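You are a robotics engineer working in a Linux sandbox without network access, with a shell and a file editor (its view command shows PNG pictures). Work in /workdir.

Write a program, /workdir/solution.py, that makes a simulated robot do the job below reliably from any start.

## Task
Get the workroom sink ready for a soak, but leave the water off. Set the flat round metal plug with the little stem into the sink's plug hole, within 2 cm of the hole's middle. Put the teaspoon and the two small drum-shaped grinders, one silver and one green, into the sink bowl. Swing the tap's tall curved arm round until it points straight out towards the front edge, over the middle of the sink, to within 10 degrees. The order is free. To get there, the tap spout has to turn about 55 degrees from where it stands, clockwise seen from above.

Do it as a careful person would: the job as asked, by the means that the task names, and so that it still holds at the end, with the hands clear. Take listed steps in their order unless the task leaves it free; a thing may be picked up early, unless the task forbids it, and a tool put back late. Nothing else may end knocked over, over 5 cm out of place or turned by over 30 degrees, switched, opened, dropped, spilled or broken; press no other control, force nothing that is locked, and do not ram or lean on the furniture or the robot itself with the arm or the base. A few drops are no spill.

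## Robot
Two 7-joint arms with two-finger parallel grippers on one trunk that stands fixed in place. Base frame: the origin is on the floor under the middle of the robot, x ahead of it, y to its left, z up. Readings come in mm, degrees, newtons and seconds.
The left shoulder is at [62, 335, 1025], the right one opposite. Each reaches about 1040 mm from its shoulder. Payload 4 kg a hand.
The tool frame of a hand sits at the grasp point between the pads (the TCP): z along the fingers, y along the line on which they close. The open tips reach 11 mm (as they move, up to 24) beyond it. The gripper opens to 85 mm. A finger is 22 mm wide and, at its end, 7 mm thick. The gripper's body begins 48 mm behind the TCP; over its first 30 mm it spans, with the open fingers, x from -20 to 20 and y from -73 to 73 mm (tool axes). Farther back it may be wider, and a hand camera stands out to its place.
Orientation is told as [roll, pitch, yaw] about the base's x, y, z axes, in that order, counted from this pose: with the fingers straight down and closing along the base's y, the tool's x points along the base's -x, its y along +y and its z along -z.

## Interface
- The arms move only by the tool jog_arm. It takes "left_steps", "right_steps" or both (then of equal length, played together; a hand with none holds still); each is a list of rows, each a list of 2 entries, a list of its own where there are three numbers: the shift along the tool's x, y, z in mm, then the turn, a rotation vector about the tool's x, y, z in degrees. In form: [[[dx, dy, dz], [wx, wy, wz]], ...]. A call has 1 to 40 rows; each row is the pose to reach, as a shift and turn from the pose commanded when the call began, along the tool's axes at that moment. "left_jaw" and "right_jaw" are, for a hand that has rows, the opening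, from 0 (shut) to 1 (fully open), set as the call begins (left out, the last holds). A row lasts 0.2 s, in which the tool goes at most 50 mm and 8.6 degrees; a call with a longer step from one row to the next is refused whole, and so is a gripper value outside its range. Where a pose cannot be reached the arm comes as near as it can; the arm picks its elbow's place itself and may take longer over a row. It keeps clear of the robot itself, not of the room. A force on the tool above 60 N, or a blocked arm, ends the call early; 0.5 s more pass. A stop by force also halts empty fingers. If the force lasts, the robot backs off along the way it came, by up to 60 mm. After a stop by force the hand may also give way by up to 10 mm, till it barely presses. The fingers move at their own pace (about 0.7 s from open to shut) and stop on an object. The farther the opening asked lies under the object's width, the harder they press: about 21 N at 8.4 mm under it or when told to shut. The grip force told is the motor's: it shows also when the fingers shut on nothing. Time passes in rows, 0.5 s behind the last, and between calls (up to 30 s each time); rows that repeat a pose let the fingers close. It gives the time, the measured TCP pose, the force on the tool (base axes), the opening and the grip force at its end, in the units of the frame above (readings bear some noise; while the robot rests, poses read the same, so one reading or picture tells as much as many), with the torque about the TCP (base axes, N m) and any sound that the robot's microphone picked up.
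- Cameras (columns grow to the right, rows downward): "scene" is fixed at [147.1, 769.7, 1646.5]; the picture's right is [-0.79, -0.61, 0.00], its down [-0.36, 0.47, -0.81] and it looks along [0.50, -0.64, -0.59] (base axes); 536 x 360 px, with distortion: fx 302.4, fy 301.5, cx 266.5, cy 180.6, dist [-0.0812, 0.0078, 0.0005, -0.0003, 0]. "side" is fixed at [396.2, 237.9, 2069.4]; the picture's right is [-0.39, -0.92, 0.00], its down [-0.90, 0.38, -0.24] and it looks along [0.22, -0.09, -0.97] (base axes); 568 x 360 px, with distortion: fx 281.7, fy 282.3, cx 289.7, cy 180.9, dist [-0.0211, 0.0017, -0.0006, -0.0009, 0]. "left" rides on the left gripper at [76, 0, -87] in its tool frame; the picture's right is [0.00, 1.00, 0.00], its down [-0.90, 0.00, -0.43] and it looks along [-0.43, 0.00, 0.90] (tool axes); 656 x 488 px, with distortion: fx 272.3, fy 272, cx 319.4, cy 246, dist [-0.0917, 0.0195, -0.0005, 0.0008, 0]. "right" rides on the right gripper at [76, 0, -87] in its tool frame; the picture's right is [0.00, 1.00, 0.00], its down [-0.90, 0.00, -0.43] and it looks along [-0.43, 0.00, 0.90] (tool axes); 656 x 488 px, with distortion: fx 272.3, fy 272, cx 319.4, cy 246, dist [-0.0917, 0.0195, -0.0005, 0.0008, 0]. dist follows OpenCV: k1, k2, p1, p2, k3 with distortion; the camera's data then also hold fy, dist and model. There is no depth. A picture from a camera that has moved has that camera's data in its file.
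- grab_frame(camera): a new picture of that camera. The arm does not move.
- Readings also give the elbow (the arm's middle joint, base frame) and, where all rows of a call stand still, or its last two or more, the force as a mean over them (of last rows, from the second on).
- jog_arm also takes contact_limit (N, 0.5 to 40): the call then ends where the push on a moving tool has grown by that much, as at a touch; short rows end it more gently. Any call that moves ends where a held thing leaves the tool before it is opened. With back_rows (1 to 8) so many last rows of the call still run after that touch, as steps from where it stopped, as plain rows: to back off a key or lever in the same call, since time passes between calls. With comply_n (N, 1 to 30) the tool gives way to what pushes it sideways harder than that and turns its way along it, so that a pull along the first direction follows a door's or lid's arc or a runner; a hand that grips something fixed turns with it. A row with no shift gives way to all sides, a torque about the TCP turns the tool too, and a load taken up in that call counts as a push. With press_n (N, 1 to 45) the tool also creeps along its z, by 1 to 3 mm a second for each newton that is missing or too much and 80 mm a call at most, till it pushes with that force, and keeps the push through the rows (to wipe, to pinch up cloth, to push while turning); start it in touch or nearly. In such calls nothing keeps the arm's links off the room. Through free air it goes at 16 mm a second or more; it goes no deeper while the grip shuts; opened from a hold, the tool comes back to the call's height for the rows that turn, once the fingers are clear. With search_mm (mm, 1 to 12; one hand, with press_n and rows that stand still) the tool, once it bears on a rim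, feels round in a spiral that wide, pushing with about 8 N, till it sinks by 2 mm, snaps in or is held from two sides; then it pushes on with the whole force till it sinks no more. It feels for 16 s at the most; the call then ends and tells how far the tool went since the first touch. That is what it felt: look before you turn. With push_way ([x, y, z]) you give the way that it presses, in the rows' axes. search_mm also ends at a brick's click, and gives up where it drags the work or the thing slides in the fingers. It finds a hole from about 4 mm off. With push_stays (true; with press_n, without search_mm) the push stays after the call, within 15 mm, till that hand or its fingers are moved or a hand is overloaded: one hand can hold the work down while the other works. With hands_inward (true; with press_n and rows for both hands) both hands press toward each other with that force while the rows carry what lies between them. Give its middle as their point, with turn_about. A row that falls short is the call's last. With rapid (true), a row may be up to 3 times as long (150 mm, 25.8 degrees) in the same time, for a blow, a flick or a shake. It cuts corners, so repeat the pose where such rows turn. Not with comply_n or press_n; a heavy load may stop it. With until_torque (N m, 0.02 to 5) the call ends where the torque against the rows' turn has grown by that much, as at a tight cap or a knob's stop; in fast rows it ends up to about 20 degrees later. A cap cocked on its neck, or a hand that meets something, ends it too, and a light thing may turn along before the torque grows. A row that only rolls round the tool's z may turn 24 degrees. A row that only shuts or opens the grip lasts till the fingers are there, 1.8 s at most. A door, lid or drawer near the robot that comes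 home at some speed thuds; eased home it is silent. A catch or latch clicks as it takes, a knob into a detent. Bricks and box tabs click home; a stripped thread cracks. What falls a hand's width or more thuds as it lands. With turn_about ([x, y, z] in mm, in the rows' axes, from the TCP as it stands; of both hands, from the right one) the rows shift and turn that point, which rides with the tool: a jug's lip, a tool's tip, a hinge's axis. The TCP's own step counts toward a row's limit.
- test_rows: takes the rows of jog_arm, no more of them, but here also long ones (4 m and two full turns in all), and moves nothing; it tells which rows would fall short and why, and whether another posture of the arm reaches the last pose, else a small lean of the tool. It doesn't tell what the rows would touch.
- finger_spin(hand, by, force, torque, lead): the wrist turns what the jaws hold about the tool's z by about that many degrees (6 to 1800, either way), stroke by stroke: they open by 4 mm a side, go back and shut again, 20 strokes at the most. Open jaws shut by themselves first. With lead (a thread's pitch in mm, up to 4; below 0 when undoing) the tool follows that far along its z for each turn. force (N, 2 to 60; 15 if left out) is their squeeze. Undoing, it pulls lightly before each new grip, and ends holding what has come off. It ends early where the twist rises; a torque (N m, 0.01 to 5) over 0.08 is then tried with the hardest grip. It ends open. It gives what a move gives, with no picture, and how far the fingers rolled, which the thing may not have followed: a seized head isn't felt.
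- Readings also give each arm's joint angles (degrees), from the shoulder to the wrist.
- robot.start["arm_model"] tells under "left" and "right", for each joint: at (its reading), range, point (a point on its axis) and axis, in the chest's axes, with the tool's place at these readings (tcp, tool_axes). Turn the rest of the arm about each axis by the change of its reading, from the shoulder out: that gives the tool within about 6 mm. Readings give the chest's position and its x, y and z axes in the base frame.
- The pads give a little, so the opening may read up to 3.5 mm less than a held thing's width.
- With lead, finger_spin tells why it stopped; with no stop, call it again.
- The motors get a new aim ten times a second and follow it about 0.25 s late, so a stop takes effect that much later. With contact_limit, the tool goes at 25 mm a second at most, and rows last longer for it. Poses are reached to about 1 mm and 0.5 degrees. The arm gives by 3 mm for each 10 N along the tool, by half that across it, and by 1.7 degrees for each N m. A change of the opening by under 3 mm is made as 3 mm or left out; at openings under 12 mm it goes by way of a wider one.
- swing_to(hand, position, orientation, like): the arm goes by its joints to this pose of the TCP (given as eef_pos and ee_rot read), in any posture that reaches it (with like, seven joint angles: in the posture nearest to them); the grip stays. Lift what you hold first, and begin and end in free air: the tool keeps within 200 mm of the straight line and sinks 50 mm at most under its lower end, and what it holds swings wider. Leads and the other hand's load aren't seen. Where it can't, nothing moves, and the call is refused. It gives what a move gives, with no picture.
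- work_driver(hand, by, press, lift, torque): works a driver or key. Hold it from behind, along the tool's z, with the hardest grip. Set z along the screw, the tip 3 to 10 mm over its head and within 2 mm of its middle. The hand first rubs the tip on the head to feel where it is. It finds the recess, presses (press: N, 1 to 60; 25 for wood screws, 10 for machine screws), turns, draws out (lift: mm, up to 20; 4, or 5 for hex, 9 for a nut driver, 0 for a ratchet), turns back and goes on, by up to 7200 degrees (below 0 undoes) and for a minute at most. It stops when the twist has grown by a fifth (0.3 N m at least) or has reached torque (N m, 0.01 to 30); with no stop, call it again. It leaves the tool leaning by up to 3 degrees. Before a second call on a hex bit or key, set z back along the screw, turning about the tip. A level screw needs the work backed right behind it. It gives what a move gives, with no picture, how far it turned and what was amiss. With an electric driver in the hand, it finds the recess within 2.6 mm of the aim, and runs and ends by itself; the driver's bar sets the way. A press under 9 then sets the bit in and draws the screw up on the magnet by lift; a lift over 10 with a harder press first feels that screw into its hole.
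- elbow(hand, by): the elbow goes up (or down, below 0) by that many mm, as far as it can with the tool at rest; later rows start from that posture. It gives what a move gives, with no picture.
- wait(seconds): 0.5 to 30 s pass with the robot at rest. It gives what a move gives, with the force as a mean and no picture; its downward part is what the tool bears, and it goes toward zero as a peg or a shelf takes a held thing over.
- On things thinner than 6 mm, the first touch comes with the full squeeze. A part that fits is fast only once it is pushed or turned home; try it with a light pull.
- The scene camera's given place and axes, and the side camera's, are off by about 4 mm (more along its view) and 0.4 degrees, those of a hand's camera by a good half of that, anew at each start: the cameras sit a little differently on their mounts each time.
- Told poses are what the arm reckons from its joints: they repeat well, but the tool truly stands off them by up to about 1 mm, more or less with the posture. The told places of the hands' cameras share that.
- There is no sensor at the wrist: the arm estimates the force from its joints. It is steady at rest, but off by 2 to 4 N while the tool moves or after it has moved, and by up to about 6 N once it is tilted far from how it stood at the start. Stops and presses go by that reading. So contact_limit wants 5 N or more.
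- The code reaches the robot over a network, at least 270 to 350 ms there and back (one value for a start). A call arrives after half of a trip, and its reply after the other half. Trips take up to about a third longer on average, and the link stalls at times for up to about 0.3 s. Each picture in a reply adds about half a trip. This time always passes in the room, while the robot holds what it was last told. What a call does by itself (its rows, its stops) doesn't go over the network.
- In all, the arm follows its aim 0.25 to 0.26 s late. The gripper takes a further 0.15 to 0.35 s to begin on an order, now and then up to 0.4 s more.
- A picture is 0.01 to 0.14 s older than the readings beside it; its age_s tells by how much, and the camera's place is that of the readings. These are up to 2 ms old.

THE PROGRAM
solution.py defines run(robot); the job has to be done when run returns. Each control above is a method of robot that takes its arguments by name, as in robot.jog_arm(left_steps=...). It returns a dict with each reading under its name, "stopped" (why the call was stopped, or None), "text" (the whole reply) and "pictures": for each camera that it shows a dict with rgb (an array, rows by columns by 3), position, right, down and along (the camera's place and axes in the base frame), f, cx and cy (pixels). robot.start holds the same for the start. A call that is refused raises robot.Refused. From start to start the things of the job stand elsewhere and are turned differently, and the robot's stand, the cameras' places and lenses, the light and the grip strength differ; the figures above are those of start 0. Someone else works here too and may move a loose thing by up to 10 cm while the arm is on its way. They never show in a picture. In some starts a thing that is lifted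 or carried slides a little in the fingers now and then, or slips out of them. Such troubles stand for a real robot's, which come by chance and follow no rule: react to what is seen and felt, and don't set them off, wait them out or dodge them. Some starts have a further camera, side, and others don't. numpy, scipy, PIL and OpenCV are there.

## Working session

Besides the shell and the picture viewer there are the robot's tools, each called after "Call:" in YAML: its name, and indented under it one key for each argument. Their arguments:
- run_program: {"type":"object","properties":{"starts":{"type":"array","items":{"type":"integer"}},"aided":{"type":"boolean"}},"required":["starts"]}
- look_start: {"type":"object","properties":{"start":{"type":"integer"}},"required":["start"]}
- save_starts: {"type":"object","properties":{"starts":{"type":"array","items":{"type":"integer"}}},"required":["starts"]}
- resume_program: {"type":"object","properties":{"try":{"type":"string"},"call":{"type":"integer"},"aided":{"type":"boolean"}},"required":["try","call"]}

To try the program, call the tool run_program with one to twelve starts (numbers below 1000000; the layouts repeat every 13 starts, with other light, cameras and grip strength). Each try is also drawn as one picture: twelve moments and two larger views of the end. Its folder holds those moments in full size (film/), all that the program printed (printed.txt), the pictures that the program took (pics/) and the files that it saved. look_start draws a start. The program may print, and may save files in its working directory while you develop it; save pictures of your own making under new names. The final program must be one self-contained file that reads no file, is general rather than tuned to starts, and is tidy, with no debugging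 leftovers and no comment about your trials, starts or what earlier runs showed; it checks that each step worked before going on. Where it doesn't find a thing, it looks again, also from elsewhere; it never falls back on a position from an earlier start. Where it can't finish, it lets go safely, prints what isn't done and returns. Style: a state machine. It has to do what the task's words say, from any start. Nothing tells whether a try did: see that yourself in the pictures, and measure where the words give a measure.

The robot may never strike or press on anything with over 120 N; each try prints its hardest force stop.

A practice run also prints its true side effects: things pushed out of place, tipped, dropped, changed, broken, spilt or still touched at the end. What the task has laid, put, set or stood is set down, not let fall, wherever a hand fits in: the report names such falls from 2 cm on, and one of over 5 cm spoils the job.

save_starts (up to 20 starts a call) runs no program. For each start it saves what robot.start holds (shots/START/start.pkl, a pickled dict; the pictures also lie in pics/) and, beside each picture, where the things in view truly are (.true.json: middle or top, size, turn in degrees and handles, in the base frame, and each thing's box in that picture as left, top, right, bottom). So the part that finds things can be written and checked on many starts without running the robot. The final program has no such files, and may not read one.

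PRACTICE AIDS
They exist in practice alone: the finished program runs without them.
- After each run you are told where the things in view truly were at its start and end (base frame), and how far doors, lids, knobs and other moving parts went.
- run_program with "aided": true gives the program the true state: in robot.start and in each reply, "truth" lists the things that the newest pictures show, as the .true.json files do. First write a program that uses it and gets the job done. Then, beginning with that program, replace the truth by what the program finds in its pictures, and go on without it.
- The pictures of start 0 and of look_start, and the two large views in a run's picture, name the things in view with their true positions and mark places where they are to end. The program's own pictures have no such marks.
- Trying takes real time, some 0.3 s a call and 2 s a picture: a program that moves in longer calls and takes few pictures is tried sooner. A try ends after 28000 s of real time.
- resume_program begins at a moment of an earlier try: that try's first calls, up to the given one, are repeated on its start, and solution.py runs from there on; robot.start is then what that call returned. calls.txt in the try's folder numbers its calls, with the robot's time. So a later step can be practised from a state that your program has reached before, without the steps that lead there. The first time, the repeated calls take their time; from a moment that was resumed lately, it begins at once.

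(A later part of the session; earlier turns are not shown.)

```bash
cd /workdir && sed -n 420,760p dev/main.py
```

```text
def corner_gap(first, second):
    """Distance to the solid in which both measures are below 0."""
    return np.hypot(np.maximum(first, 0), np.maximum(second, 0)) + np.minimum(np.maximum(first, second), 0)


# ---------------------------------------------------------------------- arms

def hand_spheres(opening):
    """The hand as spheres: x, y, z in the tool's frame, and radius."""
    half, tip = opening / 2, tip_length(opening)
    pairs = [(0, half + 5, tip - 22, 11), (0, half + 14, tip - 45, 20), (0, 54, -62, 21), (0, 24, -76, 24),
             (62, 26, -151, 25)]
    singles = [(-41, 0, -92, 19), (-41, 0, -110, 19), (81, 0, -98, 23), (0, 0, -122, 41), (0, 0, -310, 56)]
    singles += [(0, 0, z, 39) for z in range(-150, -290, -26)]
    return np.array(singles + [(x, side * y, z, r) for x, y, z, r in pairs for side in (1, -1)], float)


def hand_blocks(opening):
    """Corners of the blocks of the hand that its camera sees, in the tool's frame."""
    half, tip = opening / 2, tip_length(opening)
    finger = [(13, half - 2, tip + 2), (13, half + 10, tip + 2), (13, half - 2, tip - 38), (20, half + 30, tip - 36)]
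    links = [(20, half - 7, tip - 34), (20, half + 34, tip - 30), (20, 80, -60), (20, 0, -75), (20, 75, -85)]
    palm = [(20, 0, -46), (20, 40, -50), (30, 40, -90), (30, 0, -90)]
    return [np.array([(face * x, side * y, z) for x, y, z in block for face in (1, -1)], float)
            for block in (finger, links, palm) for side in (1, -1)]


class Link:
    """The robot's controls and its latest readings."""

    def __init__(self, robot):
        self.robot, self.readings = robot, robot.start

    def call(self, control, **arguments):
        try:
            reply = getattr(self.robot, control)(**arguments)
        except self.robot.Refused as refusal:
            raise Setback(f"{control} was refused: {refusal}") from None
        self.readings = {**self.readings, **reply}
        return reply


class Arm:
    DOWN = np.diag([-1.0, 1.0, -1.0])

    def __init__(self, link, frame, name):
        self.link, self.frame, self.name = link, frame, name
        start = link.robot.start
        model = start["arm_model"][name]
        axes, chest = np.array(start["chest axes"]), np.array(start["chest position"])
        shoulder, elbow, wrist = np.array(model["point"])[[1, 3, 5]]
        self.base_shoulder = chest + shoulder @ axes
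        self.upper, self.fore, self.hand = norm(elbow - shoulder), norm(wrist - elbow), norm(model["tcp"] - wrist)
        self.swivel_sign = model["axis"][0][2]
        self.resting = False

    def reading(self, name):
        return np.array(self.link.readings[f"{self.name}_{name}"], float)

    @property
    def shoulder(self):
        return self.frame.from_base(self.base_shoulder)

    @property
    def opening(self):
        return float(np.clip(self.reading("width"), 0, FULL_OPENING))

    @property
    def base_attitude(self):
        return Rotation.from_euler("xyz", self.reading("ee_rot"), degrees=True).as_matrix() @ self.DOWN

    @property
    def pose(self):
        point, axes = self.frame.from_base(self.reading("eef_pos")), self.base_attitude
        ahead = 1j * flat(axes[:, 1])
        bearing = self.bearing(flat(point))
        heading = bearing + wrap(np.angle(ahead, deg=True) - self.frame.yaw - bearing)
        return np.r_[point, heading, np.degrees(np.arctan2((flat(axes[:, 2]) / ahead).real, -axes[2, 2]))]

    @property
    def twisted(self):
        joints = self.reading("joint angles")
        return joints[5] < 0 or abs(joints[6]) > 120

    @property
    def rest_pose(self):
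        outward = 25 * np.sign(self.base_shoulder[1]) - self.frame.yaw
        return np.r_[at(flat(self.shoulder) + 340 * unit(outward), 1200), outward, 20]

    def bearing(self, place):
        return np.angle(place - flat(self.shoulder), deg=True)

    def posture(self, poses):
        """At the poses, with the elbow raised: the places of wrist and elbow, the
        wrist's bend, and the reach that is left over (below 0: out of range)."""
        along = attitude(poses)[..., 2]
        wrist = poses[..., :3] - self.hand * along
        span = norm(wrist - self.shoulder)[..., None]
        towards = (wrist - self.shoulder) / span
        up = [0, 0, 1] - towards * towards[..., 2:]
        forth = np.minimum((self.upper ** 2 - self.fore ** 2 + span ** 2) / (2 * span), self.upper)
        elbow = self.shoulder + forth * towards + np.sqrt(self.upper ** 2 - forth ** 2) * up / norm(up)[..., None]
        bend = np.degrees(np.arccos(np.clip(((wrist - elbow) * along).sum(-1) / norm(wrist - elbow), -1, 1)))
        twist = abs(poses[..., 3] - self.bearing(flat(wrist)))
        spare = np.minimum.reduce([self.upper + self.fore - 4 - span[..., 0], span[..., 0] - 270, 3 * (114 - bend),
                                   130 - twist, abs(flat(wrist - self.shoulder)) - 120])
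        return wrist, elbow, bend, spare

    def rest_spheres(self):
        """The arm at rest, for the other one to avoid."""
        tcp, (wrist, elbow, *_) = self.rest_pose[:3], self.posture(self.rest_pose)
        points = [tcp + (wrist - tcp) * share for share in (0.25, 0.6, 1)] + [(wrist + elbow) / 2, elbow]
        return np.array(points), np.array([115, 100, 90, 90, 90])

    def look(self):
        picture = self.link.call("grab_frame", camera=self.name)["pictures"][self.name]
        blocks = [self.frame.from_base(self.reading("eef_pos") + corners @ self.base_attitude.T)
                  for corners in hand_blocks(self.opening)]
        return View(picture, self.frame, blocks)

    def swing_to_rest(self):
        point, axes = self.frame.pose_to_base(self.rest_pose)
        swivel = self.swivel_sign * (self.rest_pose[3] + self.frame.yaw)
        reply = self.link.call("swing_to", hand=self.name, position=point.tolist(), like=[swivel, -10, 0, 90, 0, 80, 0],
                               orientation=Rotation.from_matrix(axes @ self.DOWN).as_euler("xyz", degrees=True).tolist())
        if reply["stopped"]:
            raise Setback(reply["stopped"])
        self.resting = True

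    def raise_elbow(self):
        sag = self.posture(self.pose)[1][2] - self.reading("elbow")[2]
        if sag > 25:
            self.link.call("elbow", hand=self.name, by=float(sag))

    def jog(self, poses, **options):
        """Plays the poses as rows; returns why the call was stopped, if it was."""
        points, axes = self.frame.pose_to_base(np.array(poses))
        shifts = (points - self.reading("eef_pos")) @ self.base_attitude
        turns = Rotation.from_matrix(self.base_attitude.T @ axes).as_rotvec(degrees=True)
        self.resting = False
        return self.link.call("jog_arm", **{f"{self.name}_steps": np.stack([shifts, turns], 1).tolist()}, **options)["stopped"]

    def follow(self, *waypoints, step=30.0):
        poses = interpolate([self.pose, *waypoints], step, dwell=True)
        for part in np.array_split(poses, -(-len(poses) // 36)):
            stopped = self.jog(part)
            if stopped:
                raise Setback(stopped)
            if norm(self.pose[:3] - part[-1, :3]) > 12:
                raise Setback(f"the {self.name} arm fell short of its pose")

    def feel(self, pose, limit=7.0):
        """Goes slowly to the pose or to a touch; returns the distance that is left."""
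        stopped = self.jog(interpolate([self.pose, pose], 5.0), contact_limit=limit)
        return norm(self.pose[:3] - pose[:3]) if stopped else 0.0

    def set_jaw(self, opening):
        """Moves the fingers alone and waits until they stand."""
        still = [[[0, 0, 0], [0, 0, 0]]] * 5
        for _ in range(3):
            before = self.opening
            if opening and abs(before - opening) < 3:
                return
            self.link.call("jog_arm", **{f"{self.name}_steps": still, f"{self.name}_jaw": opening / FULL_OPENING})
            if abs(self.opening - before) < 0.5 or self.reading("grip_force") > 12:
                return


def interpolate(waypoints, step, dwell=False):
    """Poses at most a step and 6 degrees apart; with dwell, corners are held for a row."""
    poses = []
    for start, end in zip(waypoints, waypoints[1:]):
        change = end - start
        count = int(max(norm(change[:3]) / step, norm(change[3:]) / 6)) + 1
        poses += [start] * bool(dwell and poses) + [start + change * k / count for k in range(1, count + 1)]
    return np.array(poses)


# ------------------------------------------------------------------ planning

Transfer = namedtuple("Transfer", "cost arm pick drop spot level")
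FORBIDDEN = 1e4


class Planner:
    """Rates poses by reach and clearance, and picks grips, views and routes by that."""

    LEANS = np.arange(0.0, 65.0, 4.0)
    HOVER, STANDOFF, SLIDE = 40.0, 65.0, 15.0

    def __init__(self, arms, room, things):
        self.arms, self.room, self.things = arms, room, things

    def cost(self, arm, poses, opening, load=None, ignore=None, with_spout=True):
        """Small for an easy pose, FORBIDDEN or more for one out of reach or in touch with something."""
        wrist, elbow, bend, spare = arm.posture(poses)
        costs = np.where(spare < 0, FORBIDDEN * (1 - spare / 10), (np.maximum(30 - spare, 0) / 12) ** 2)
        costs += (np.maximum(28 - bend, 0) / 6) ** 2
        rated = spare > -15
        poses, wrist, elbow = poses[rated], wrist[rated], elbow[rated]
        spheres = hand_spheres(opening)
        points = [poses[:, None, :3] + spheres[:, :3] @ attitude(poses).swapaxes(1, 2),
                  wrist[:, None] + (elbow - wrist)[:, None] * np.array([[0.25], [0.5], [1.0]])]
        radii = [spheres[:, 3], [50, 50, 65]]
        if load:
            along, across, height, radius = np.array(load.spheres, float).T
            grip = grip_poses(load, 0j, 0, poses[:, 3], poses[:, 4])
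            points.append((poses - grip)[:, None, :3] + at((along + 1j * across) * unit(poses[:, 3:4]), height - self.SLIDE))
            radii.append(radius)
        points, radii = np.concatenate(points, 1), np.concatenate(radii)
        gaps = self.room.fixed_gap(points, with_spout)
        others = [thing.spheres() for thing in self.things if thing.located and thing is not ignore]
        others += [other.rest_spheres() for other in self.arms if other is not arm]
        for middle, radius in zip(*map(np.concatenate, zip(*others))):
            gaps = np.minimum(gaps, norm(points - middle) - radius)
        gaps, clutter = gaps - radii, self.room.clutter_gap(points) - radii
        costs[rated] += (FORBIDDEN * np.maximum(4 - gaps.min(1), 0) + ((np.maximum(30 - gaps, 0) / 12) ** 2).sum(1)
                         + ((np.maximum(30 - clutter, 0) / 10) ** 2).sum(1))
        return costs

    def grip_table(self, arm, thing, places, level, twists):
        """Poses and costs for holding the thing at the places, by lean, place and heading."""
        headings = arm.bearing(places)[:, None] + twists
        poses = grip_poses(thing.kind, places[:, None], level, headings, self.LEANS[:, None, None])
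        costs = (self.cost(arm, poses, thing.kind.opening, ignore=thing) + (twists / 60) ** 2
                 + self.cost(arm, raised(poses, self.HOVER), thing.kind.opening, thing.kind, thing))
        return poses, costs

    def pick_table(self, arm, thing):
        """The best pose for taking the thing at each lean, and its cost."""
        poses, costs = self.grip_table(arm, thing, np.array([thing.place]), thing.level, np.arange(-100, 101, 5))
        costs += self.cost(arm, backed(poses, self.STANDOFF), thing.kind.opening, ignore=thing)
        costs += ((poses[..., 4] - 16) / 20) ** 2
        if thing.kind.max_skew:
            skew = abs(wrap(poses[..., 3] - thing.turn, 180))
            costs += (skew / 12) ** 2 + FORBIDDEN * (skew > thing.kind.max_skew)
        return cheapest(poses[:, 0], costs[:, 0])

    def drop_table(self, arm, thing, places, level):
        """The best pose for setting the thing down, by lean and place, and its cost."""
        twists = np.arange(-60, 61, 10 if len(places) == 1 else 20)
        poses, costs = self.grip_table(arm, thing, places, level, twists)
        along, across, _, radius = np.array(thing.kind.spheres, float).T
        footprint = places[:, None, None] + (along + 1j * across) * unit(poses[0, ..., 3:4])
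        if level == BOWL_Z:
            room = inside(BOWL_FLOOR, footprint)
            if thing.kind is not PLUG:
                room = np.minimum(room, abs(footprint - DRAIN) - 55)
        else:
            room = np.minimum.reduce([-inside(PLATE, footprint), footprint.real - FRONT_U - 25,
                                      self.room.clutter_gap(at(footprint, level)) - 25])
        for other in self.things:
            if other is not thing and other.located and other.level == level:
                points, radii = other.spheres()
                room = np.minimum(room, (abs(footprint[..., None] - flat(points)) - radii).min(-1))
        room = (room - radius).min(-1)
        return cheapest(poses, costs + FORBIDDEN * (room < 8) + (np.maximum(35 - room, 0) / 8) ** 2)

    def transfer(self, thing):
        """How to get the thing to its goal with its lean unchanged in the hand; where
        no one grip will do, how to get it to a spot on the counter from which one will."""
        goals = np.array([DRAIN]) if thing.kind is PLUG else grid(-130 - 175j, 130 + 175j, 25).ravel()
        picks = [self.pick_table(arm, thing) for arm in self.arms]
        ends = [self.drop_table(arm, thing, goals, BOWL_Z) for arm in self.arms]
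        direct = self.best_transfer(picks, ends, goals, BOWL_Z, 0)
        if direct.cost < 45:
            return direct
        spots = grid(-260 - 520j, 60 + 520j, 40).ravel()
        spots = spots[inside(PLATE, spots) < -25]
        stops = [self.drop_table(arm, thing, spots, COUNTER_Z) for arm in self.arms]
        onward = np.min([stop[1] + end[1].min(1)[:, None] for stop, end in zip(stops, ends)], axis=(0, 1))
        relayed = self.best_transfer(picks, stops, spots, COUNTER_Z, onward + abs(spots - thing.place) / 100)
        return min(direct, relayed, key=lambda transfer: transfer.cost)

    def best_transfer(self, picks, drops, places, level, extra):
        costs = np.array([pick[1][:, None] + drop[1] + extra for pick, drop in zip(picks, drops)])
        side, lean, spot = np.unravel_index(costs.argmin(), costs.shape)
        return Transfer(costs.min(), self.arms[side], picks[side][0][lean], drops[side][0][lean, spot], places[spot], level)

    def viewpoint(self, point, distance, lean, twist=0.0):
        """An arm and a pose from which its hand points at the point, as nearly as asked as can be."""
        options = []
        for arm in self.arms:
            twists, leans, distances = np.meshgrid(twist + np.arange(-40, 41, 10), lean + np.arange(-15, 31, 5),
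                                                   distance * np.array([0.85, 1, 1.15]))
            poses = backed(stack(*point, arm.bearing(flat(point)) + twists, leans), distances)
            costs = (self.cost(arm, poses, FULL_OPENING) + ((twists - twist) / 20) ** 2 + ((leans - lean) / 10) ** 2
                     + abs(distances / distance - 1) * 10 + abs(flat(point - arm.shoulder)) / 200 + 0.7 * arm.resting)
            options.append((costs.min(), arm, poses.reshape(-1, 5)[costs.argmin()]))
        cost, arm, pose = min(options, key=lambda option: option[0])
        return (arm, pose) if cost < FORBIDDEN else None

    def route(self, arm, goal, carried=None):
        """Waypoints to the goal: up and back, across, and down again."""
        start, routes, load = arm.pose, [], carried and carried.kind

        def withdrawn(pose, height, share):
            rise = max(height - pose[2], 0)
            return shifted(pose, at(-min(rise * np.tan(np.radians(share * pose[4])), 250) * unit(pose[3]), rise))

        routes.append([start, goal])
        for height in (940, 970, 1000, 1040, 1090, 1150, 1210):
            for first in (0, 0.5, 1):
                for last in (0, 0.5, 1):
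                    routes.append([start, withdrawn(start, height, first), withdrawn(goal, height, last), goal])
            for back in (-160, -80, 80, 200):
                corners = [shifted(withdrawn(pose, height, 0.5), [-back, 0, 0]) for pose in (start, goal)]
                routes += [[start, *corners, goal], [start, withdrawn(start, height, 0.5), sum(corners) / 2,
                                                     withdrawn(goal, height, 0.5), goal]]
        paths = [interpolate(route, 15.0) for route in routes]
        poses = np.concatenate(paths)
        costs = self.cost(arm, poses, arm.opening, load, carried) + 0.4
        if load:
            costs += np.maximum(FRONT_U + 40 - poses[:, 0], 0) / 10 + np.maximum(poses[:, 2] - 980, 0) / 150
        parts = np.split(costs, np.cumsum([len(path) for path in paths])[:-1])
        best = int(np.argmin([part.sum() for part in parts]))
        if parts[best].max() > max(FORBIDDEN, self.cost(arm, start[None], arm.opening, load, carried)[0] + FORBIDDEN / 2):
            raise Setback(f"the {arm.name} arm finds no clear way")
        route = routes[best]
        return [end for begin, end in zip(route, route[1:]) if end is goal or norm(end - begin) > 1]

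    def spout_turn(self, angle):
        """An arm and the poses in which it leads the spout's end from the angle to 0."""
        angles = np.linspace(angle, 0, int(abs(angle) / 3) + 2)
        ends, options = spout_end(angles), []
        for arm in self.arms:
            twists, leans, shares = (mesh.reshape(-1, 1) for mesh in
                                     np.meshgrid(np.arange(-40, 41, 10), np.arange(40, 71, 5), (0.25, 0.5, 1)))
            headings = arm.bearing(ends.mean()) + twists + shares * (angles - angle / 2)
            poses = backed(stack(ends.real, ends.imag, SPOUT_END_Z + 22, headings, leans), 4)
            costs = (self.cost(arm, poses, FULL_OPENING, with_spout=False).max(1)
                     + self.cost(arm, backed(poses[:, 0], self.STANDOFF), FULL_OPENING)
                     + (((headings - angles) / 30) ** 2).max(1)
                     + ((twists / 30) ** 2 + ((leans - 55) / 10) ** 2 + 1 - shares)[:, 0])
            options.append((costs.min(), arm, poses[costs.argmin()]))
        cost, arm, poses = min(options, key=lambda option: option[0])
        if cost >= FORBIDDEN:
            raise Setback("no hand can turn the spout")
        return arm, poses
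```

```bash
cd /workdir && sed -n 760,1074p dev/main.py
```

```text
def cheapest(poses, costs):
    """The best of the poses along the last axis of the costs."""
    best = costs.argmin(-1)[..., None, None]
    return np.take_along_axis(poses, best, -2)[..., 0, :], costs.min(-1)


# ------------------------------------------------------------- state machine

class State(Enum):
    FIND_SINK = auto()
    SURVEY = auto()
    CHOOSE = auto()
    SEARCH = auto()
    APPROACH = auto()
    GRASP = auto()
    CARRY = auto()
    SET_DOWN = auto()
    CHECK_PLUG = auto()
    CHECK_SPOUT = auto()
    TURN_SPOUT = auto()
    RECOVER = auto()
    FINISH = auto()
    END = auto()


class Job:
    """Each state is the method of its name, which returns the next state."""

    def __init__(self, robot):
        self.link, self.frame, self.room = Link(robot), Frame(), Room()
        self.arms = [Arm(self.link, self.frame, name) for name in ("left", "right")]
        self.plug = Thing("plug", PLUG)
        self.things = [self.plug, Thing("silver grinder", GRINDER), Thing("green grinder", GRINDER, green=True),
                       Thing("teaspoon", SPOON)]
        self.planner = Planner(self.arms, self.room, self.things)
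        self.arm = self.thing = self.plan = None
        self.holding = self.sink_found = self.surveyed = self.plug_checked = self.spout_done = False
        self.setbacks = self.spout_tries = 0

    def run(self):
        state = State.FIND_SINK
        while state is not State.END:
            try:
                state = getattr(self, state.name.lower())()
            except Setback as setback:
                print(f"{state.name.lower().replace('_', ' ')}: {setback}")
                self.setbacks += 1
                state = State.RECOVER if self.setbacks < MAX_SETBACKS else State.FINISH

    # Moves and looks that the states share.

    def go(self, arm, pose, carried=None):
        """Takes one hand to a pose, with the other arm at rest."""
        for other in self.arms:
            if other is not arm:
                self.park(other)
        self.arm = arm
        arm.raise_elbow()
        arm.follow(*self.planner.route(arm, pose, carried), step=22.0 if carried else 35.0)
        arm.raise_elbow()

    def park(self, arm):
        if not arm.resting:
            arm.follow(*self.planner.route(arm, arm.rest_pose), step=35.0)
            if arm.twisted:
                arm.swing_to_rest()
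            arm.resting = True

    def views_of(self, *wishes):
        """Pictures from those of the wished viewpoints that a hand can get near."""
        views = []
        for wish in wishes:
            viewpoint = self.planner.viewpoint(*wish)
            if viewpoint:
                self.go(*viewpoint)
                views.append(self.arm.look())
        return views

    def locate(self, thing, views, span, levels=None, cell=1.5):
        """Looks for the thing within span of where it was last; tells whether it is there."""
        def allowed(level, places):
            if level == BOWL_Z:
                fits = inside(BOWL_FLOOR, places) > 0
            else:
                fits = (inside(BOWL_MOUTH, places) < 10) & (places.real > FRONT_U) & (places.real < WALL_U)
            for other in self.things:
                if other is not thing and other.located and other.level == level:
                    fits &= abs(places - other.place) > (20 if SPOON in (thing.kind, other.kind) else 45)
            if thing.kind is GRINDER:
                fits &= (cv2.blur(greenness(views, places, level + GRINDER_TOP.height), (7, 7)) > 0.08) == thing.green
            return fits

        turns = np.arange(-12, 372, 4.0) if thing.kind.max_skew else [0.0]
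        best, thing.located = SEEN_THING, False
        for level in (levels or [thing.level]) if views else ():
            match = find(views, thing.kind.shape, level, thing.place, span, cell, turns, partial(allowed, level))
            if match.score > best:
                best, found, thing.located = match.score, (match.place, match.turn, level), True
        if thing.located:
            thing.place, thing.turn, thing.level = found
        return thing.located

    @property
    def in_hand(self):
        low, high = self.thing.kind.widths
        return self.holding and low <= self.arm.opening <= high

    def check_hold(self):
        if not self.in_hand:
            raise Setback(f"the {self.thing.name} is not in the hand")

    def lower(self, pose):
        """Lowers the hand towards the pose until two touches in a row agree."""
        left = np.inf
        for _ in range(5):
            before, left = left, self.arm.feel(pose)
            if left < 10 or before - left < 3:
                return

    def let_go(self):
        """Opens the hand, after setting down what it still holds, and draws it back."""
        arm = self.arm
        if self.holding:
            if self.in_hand:
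                while arm.pose[2] > BOWL_Z and not arm.feel(raised(arm.pose, -60)) and self.in_hand:
                    pass
            self.holding, self.thing.located, self.thing.place = False, False, flat(arm.pose)
        self.withdraw()

    def withdraw(self):
        arm = self.arm
        arm.set_jaw(min(arm.opening + 24, FULL_OPENING))
        arm.follow(backed(arm.pose, Planner.STANDOFF), step=15.0)
        arm.set_jaw(FULL_OPENING)

    # States.

    def find_sink(self):
        """Finds the sink roughly in all cameras, then exactly with a hand's camera from above."""
        self.frame.origin, self.frame.yaw = 0j, 0.0
        views = []
        for arm in self.arms:
            if not arm.resting:
                arm.swing_to_rest()
            if self.setbacks:
                arm.follow(arm.rest_pose + [0, 0, 0, 25 * (self.setbacks % 3 - 1), 25])
            views.append(arm.look())
            if not arm.resting:
                arm.swing_to_rest()
        views += [View(self.link.call("grab_frame", camera=name)["pictures"][name], self.frame)
                  for name in self.link.robot.start["pictures"] if name not in ("left", "right")]
        rough = max((find([view], SINK_SHAPE, COUNTER_Z, 700 + 0j, 500 + 1000j, 8, np.arange(-80, 81, 2.0))
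                     for view in views), key=lambda match: match.score)
        if rough.score < SEEN_SINK:
            raise Setback("the sink is not in sight")
        self.frame.move(rough.place, rough.turn)
        views = self.views_of((at(-40 + 0j, COUNTER_Z - 40), 370 - 30 * (self.setbacks % 3), 25))
        if not views:
            raise Setback("the sink is out of reach")
        for shape, level, place, span, cell, turns in ((SINK_SHAPE, COUNTER_Z, 0j, 45, 2.5, np.arange(-4, 4.1, 0.5)),
                                                       (DRAIN_SHAPE, BOWL_Z, DRAIN, 15, 1.25, [0.0])):
            match = find(views, shape, level, place, span * (1 + 1j), cell, turns)
            if match.score < SEEN_SINK:
                self.park(self.arm)
                raise Setback("the sink's rim and plug hole are not where they seemed to be")
            self.frame.move(match.place - place, match.turn)
        self.sink_found = True
        return State.SURVEY

    def survey(self):
        """Looks over the counter on both sides of the sink, for the things and for what stands in the way."""
        first = 1 if self.arm.name == "left" else -1
        views = self.views_of(*((at(complex(u, side * v), COUNTER_Z), 330, 28) for side in (first, -first)
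                                for u, v in ((-190, 370), (50, 370), (50, 530), (-190, 530))))
        for thing in self.things:
            self.locate(thing, views, 320 + 740j, cell=2.0)
        self.room.map_clutter(views, [thing for thing in self.things if thing.located])
        self.surveyed = True
        return State.CHOOSE

    def choose(self):
        waiting = [thing for thing in self.things if not thing.done and thing.tries < MAX_TRIES]
        if not waiting:
            return State.CHECK_PLUG if self.plug.done and not self.plug_checked else State.CHECK_SPOUT
        self.thing = thing = min(waiting, key=lambda thing: thing.tries // 4)
        if not thing.located:
            return State.SEARCH
        thing.tries += 1
        self.plug_checked = False
        self.plan = self.planner.transfer(thing)
        if self.plan.cost >= FORBIDDEN:
            print(f"no hand can take the {thing.name} from where it seems to be")
            thing.tries += 2
            return State.SEARCH
        return State.APPROACH

    def search(self):
        """Looks for the thing from two sides, first where it was last, then ever farther off."""
        thing, last = self.thing, self.thing.place
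        spots = [complex(u, v) for v in (0, 400, -400, 700, -700) for u in (-150, 80)]
        for spot in [last] + sorted(spots, key=lambda spot: abs(spot - last)):
            aim = at(spot, COUNTER_Z if inside(BOWL_MOUTH, spot) < 0 else BOWL_Z + 40)
            views = self.views_of(*((aim + [0, side * 30, 0], 240, 22, -side * 20) for side in (1, -1)))
            thing.place = spot
            if self.locate(thing, views, 200 + 200j, (COUNTER_Z, BOWL_Z), 2.0):
                return State.CHOOSE
        thing.tries = MAX_TRIES
        return State.CHOOSE

    def approach(self):
        """Brings the open hand close and looks whether the thing still lies as it did."""
        thing, place, turn = self.thing, self.thing.place, self.thing.turn
        self.go(self.plan.arm, backed(self.plan.pick, Planner.STANDOFF))
        found = self.locate(thing, [self.arm.look()], 120 + 120j)
        unmoved = abs(thing.place - place) < 12 and not (thing.kind.max_skew and abs(wrap(thing.turn - turn)) > 10)
        return State.GRASP if found and unmoved else State.CHOOSE

    def grasp(self):
        thing, arm, kind = self.thing, self.arm, self.thing.kind
        pose = grip_poses(kind, thing.place, thing.level, *self.plan.pick[3:])
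        self.plan = self.plan._replace(pick=pose)
        arm.set_jaw(kind.opening)
        arm.follow(backed(pose, 45))
        if arm.feel(raised(pose, 5) if kind is SPOON else pose) > 6:
            raise Setback("the fingers met something on their way")
        if kind is SPOON:
            arm.feel(raised(pose, -7))
            arm.follow(raised(arm.pose, 3))
        self.holding = True
        arm.set_jaw(0)
        self.check_hold()
        arm.follow(raised(arm.pose, Planner.HOVER), step=12.0)
        self.check_hold()
        return State.CARRY

    def carry(self):
        self.go(self.arm, raised(self.plan.drop, Planner.HOVER), self.thing)
        self.check_hold()
        return State.SET_DOWN

    def set_down(self):
        """Lowers the thing until it is borne, lets go, and looks whether it stays."""
        thing, plan = self.thing, self.plan
        self.lower(raised(plan.drop, -6))
        self.check_hold()
        self.holding, thing.located, thing.place, thing.level = False, False, plan.spot, plan.level
        self.withdraw()
        self.locate(thing, [self.arm.look()], 35 + 35j)
        return State.CHOOSE

    def check_plug(self):
        """Makes sure that the plug has not been pushed away since it was set down."""
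        self.plug_checked = True
        self.locate(self.plug, self.views_of((at(DRAIN, BOWL_Z + 20), 170, 20)), 40 + 40j)
        return State.CHOOSE

    def check_spout(self):
        if self.spout_tries == MAX_TRIES:
            return State.FINISH
        aim, distance = at(spout_end(self.room.spout), SPOUT_ARCH_Z - 15), 200 + 25 * (self.spout_tries % 3)
        self.spout_tries += 1
        views = self.views_of((aim, distance, 52, -20), (aim, distance, 52, 20))
        score, angle = find_spout(views) if views else (0, 0)
        if score < SEEN_SPOUT:
            return State.CHECK_SPOUT
        self.room.spout, self.spout_done = angle, abs(angle) <= SPOUT_TOLERANCE
        return State.FINISH if self.spout_done else State.TURN_SPOUT

    def turn_spout(self):
        """Pinches the spout's end and leads it round the tap."""
        arm, poses = self.planner.spout_turn(self.room.spout)
        self.go(arm, backed(poses[0], Planner.STANDOFF))
        if arm.feel(poses[0]) > 5:
            raise Setback("the fingers met something on their way")
        arm.set_jaw(0)
        if abs(arm.opening - 2 * SPOUT_RADIUS) > 5:
            raise Setback("the spout is not between the fingers")
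        stopped = arm.jog(poses[1:], contact_limit=30)
        self.room.spout = np.angle(TAP - flat(arm.pose), deg=True)
        if stopped:
            raise Setback(stopped)
        arm.set_jaw(FULL_OPENING)
        self.withdraw()
        return State.CHECK_SPOUT

    def recover(self):
        """Puts back what the hand still holds, or lets go and draws back, and takes the job up again."""
        if not self.sink_found:
            return State.FIND_SINK
        if self.holding and self.in_hand and self.plan.drop is not self.plan.pick:
            self.plan = self.plan._replace(drop=self.plan.pick, spot=self.thing.place, level=self.thing.level)
            return State.CARRY
        self.let_go()
        if self.arm.twisted:
            self.park(self.arm)
        return State.CHOOSE if self.surveyed else State.SURVEY

    def finish(self):
        try:
            if self.holding:
                self.let_go()
            if self.sink_found:
                self.park(self.arm)
        except Setback as setback:
            print(f"the {self.arm.name} arm stays where it is: {setback}")
        undone = [f"the {thing.name} is not seen in its place" for thing in self.things if not thing.done]
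        undone += ["the spout is not seen to point to the front"] * (not self.spout_done)
        print("Not done: " + "; ".join(undone) if undone else "The sink is ready for a soak.")
        return State.END


def run(robot):
    Job(robot).run()
```

```bash
cd /workdir && cat dev/hooks.py dev/build.sh dev/lg.sh dev/vv.py dev/ds.py dev/t_pl.py
```

```text
# ===== development hooks (not part of the final program) =====
import pickle as _pk, time as _time
_n = [0, 0]
_call0 = Link.call
def _call(self, control, **a):
    _n[0] += 1
    try:
        r = _call0(self, control, **a)
    except Setback as e:
        print('   #%d' % _n[0], control, 'REFUSED', e); raise
    if control == 'grab_frame':
        c = a['camera']; j = _job[0]
        _pk.dump(dict(pic=r['pictures'][c], cam=c, truth=r.get('truth'), state=_state[0], thing=j.thing and j.thing.name,
                      frame=(j.frame.origin, j.frame.yaw), call=_n[0],
                      read={k: v for k, v in self.readings.items() if k.startswith(c)}), open('v_%03d.pkl' % _n[0], 'wb'))
        print('   #%d grab %s' % (_n[0], c))
    else:
        h = a.get('hand') or ('left' if 'left_steps' in a else 'right')
        arm = [x for x in _job[0].arms if x.name == h][0]
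        R = self.readings
        print('   #%d t%.0f %s %s n=%d%s pose %s q %s F %s w %.1f g %.0f %s' % (_n[0], R['clock'], control, h[0], len(a.get(h + '_steps', [])),
              ' sag %.0f' % (arm.posture(arm.pose)[1][2] - R[h + '_elbow'][2]) + ' '.join([''] + ['%s=%.2f' % (k[-3:], v) for k, v in a.items() if k.endswith('jaw') or k == 'contact_limit']),
              np.round(arm.pose, 1).tolist(), np.round(R[h + '_joint angles']).astype(int).tolist(), R[h + '_ft_force'], R[h + '_width'], R[h + '_grip_force'],
              ('STOP ' + r['stopped'][:110]) if r['stopped'] else ''))
        extra = [l for l in r['text'].split('\n') if not l.startswith(('left_', 'right_', 'chest', 'clock', 'left joints', 'right joints', 'stopped'))]
        if extra: print('      TEXT', extra)
    return r
Link.call = _call
_job, _state = [None], ['']
def _wrap(name):
    f = getattr(Job, name)
    def g(self):
        _job[0] = self; _state[0] = name; t = _time.process_time()
        print('>', name, self.thing.name if self.thing and name not in ('choose',) else '')
        r = f(self)
        if name == 'choose' and r is State.APPROACH:
            p = self.plan; print('   plan', self.thing.name, 'cost %.1f' % p.cost, p.arm.name, np.round(p.pick).tolist(), np.round(p.drop).tolist(), p.level, 'cpu %.1f' % (_time.process_time() - t))
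        if name == 'find_sink': print('   frame', np.round(self.frame.origin, 1), round(self.frame.yaw, 2))
        if name == 'survey':
            for th in self.things: print('   ', th.name, th.located, np.round(th.place), round(th.turn))
        return r
    setattr(Job, name, g)
for _s in State:
    if _s is not State.END: _wrap(_s.name.lower())
_find0 = find
def find(views, shape, level, around, span, cell, *a, **k):
    m = _find0(views, shape, level, around, span, cell, *a, **k)
    nm = [n for n, v in globals().items() if v is shape or getattr(v, 'shape', None) is shape][:1]
    print('      find', nm, 'n', len(views), 'z', level, 'score %.2f' % m.score, 'at', np.round(m.place, 1), 'off', np.round(m.place - around, 1), 'turn %.1f' % m.turn)
    return m
_fs0 = find_spout
def find_spout(views):
    r = _fs0(views); print('      spout', r); return r
#!/bin/bash
cd /workdir; if [ "$1" = final ]; then cp dev/main.py solution.py; else cat dev/main.py dev/hooks.py > solution.py; fi; python3 -m py_compile solution.py; date
#!/bin/bash
# compact log: states, plans, finds, setbacks, stops
for r in "$@"; do for d in /workdir/runs/${r}*; do echo "=== $d"; grep -v '^   #[0-9]* grab' $d/printed.txt | awk '!/^   #/ || /STOP|REFUSED/' | grep -v '^> \(grasp\|carry\|choose\|approach\|set_down\)' | sed -e 's/q \[[^]]*\] //' -e 's/stopped in row//' | cut -c1-190; done; done
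import sys,pickle,glob,numpy as np,cv2
sys.path.insert(0,'/workdir/dev')
import main as M
from mont import mont
from common import parse
def loadv(f):
    d=pickle.load(open(f,'rb')); fr=M.Frame(); fr.origin,fr.yaw=d['frame']
    d['fr']=fr; return d
def mkview(d,fr=None):
    fr=fr or d['fr']; c=d['cam']; blocks=()
    if c in('left','right'):
        R=M.Rotation.from_euler('xyz',d['read'][c+'_ee_rot'],degrees=True).as_matrix()@M.Arm.DOWN
        blocks=[fr.from_base(np.array(d['read'][c+'_eef_pos'])+k@R.T) for k in M.hand_blocks(min(d['read'][c+'_width'],85))]
    return M.View(d['pic'],fr,blocks)
def show(d,mask=True):
    v=mkview(d); im=cv2.cvtColor(d['pic']['rgb'],cv2.COLOR_RGB2BGR)
    if mask:
        cs,_=cv2.findContours(1-v.free,cv2.RETR_LIST,cv2.CHAIN_APPROX_NONE); cv2.drawContours(im,cs,-1,(0,0,255),1)
    return im
if __name__=='__main__':
    run=glob.glob('/workdir/runs/%s*'%sys.argv[1])[0]; ns=[int(x) for x in sys.argv[3:]]
    cv2.imwrite('/tmp/v.png',mont([show(loadv('%s/v_%03d.pkl'%(run,n))) for n in ns],int(sys.argv[2]),(656,488),ns))
from vv import *
import re,os
def runviews(run):
    L=[loadv(f) for f in sorted(glob.glob(run+'/v_*.pkl'))]
    return L
def truths(d):
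    """things in view -> dict name -> (place, level, turn, tilt) in this picture's sink frame"""
    fr=d['fr'];o={}
    for t in d['truth'] or []:
        n=t['name']
        if n in('plug','teaspoon') or 'grinder' in n:
            p=complex(M.flat(fr.from_base(t['centre']))); turn=t['yaw']-fr.yaw
            if n=='teaspoon': p-=5*M.unit(turn)
            o.setdefault(n if 'grinder' not in n else 'grinder',[]).append((p,t['foot_top_z'][0],turn,t['tilt']))
    return o
def survey(run):
    L=[d for d in runviews(run) if d['state']=='survey'][:8]
    return L
from ds import *
ims=[];lab=[]
for run in sorted(glob.glob('/workdir/runs/00[678]*')):
    n=0
    for d in runviews(run):
        if (d['state']=='set_down' and d['thing']=='plug' or d['state']=='check_plug') and d['read'][d['cam']+'_eef_pos'][2]<930 and n<2:
            n+=1; v=mkview(d); c=v.pixels(M.at(M.DRAIN,745.)[None])[0].astype(int)
            im=cv2.cvtColor(d['pic']['rgb'],cv2.COLOR_RGB2BGR); h=80 if d['state']=='set_down' else 55
            m=M.find([v],M.PLUG.shape,740,M.DRAIN,20+20j,1.5)
            ims.append(im[max(c[1]-h,0):c[1]+h,max(c[0]-h,0):c[0]+h]); lab.append('%s %d %.2f'%(run[-9:].replace('start',''),d['call'],m.score))
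cv2.imwrite('/tmp/v.png',mont(ims,6,(300,300),lab))
```

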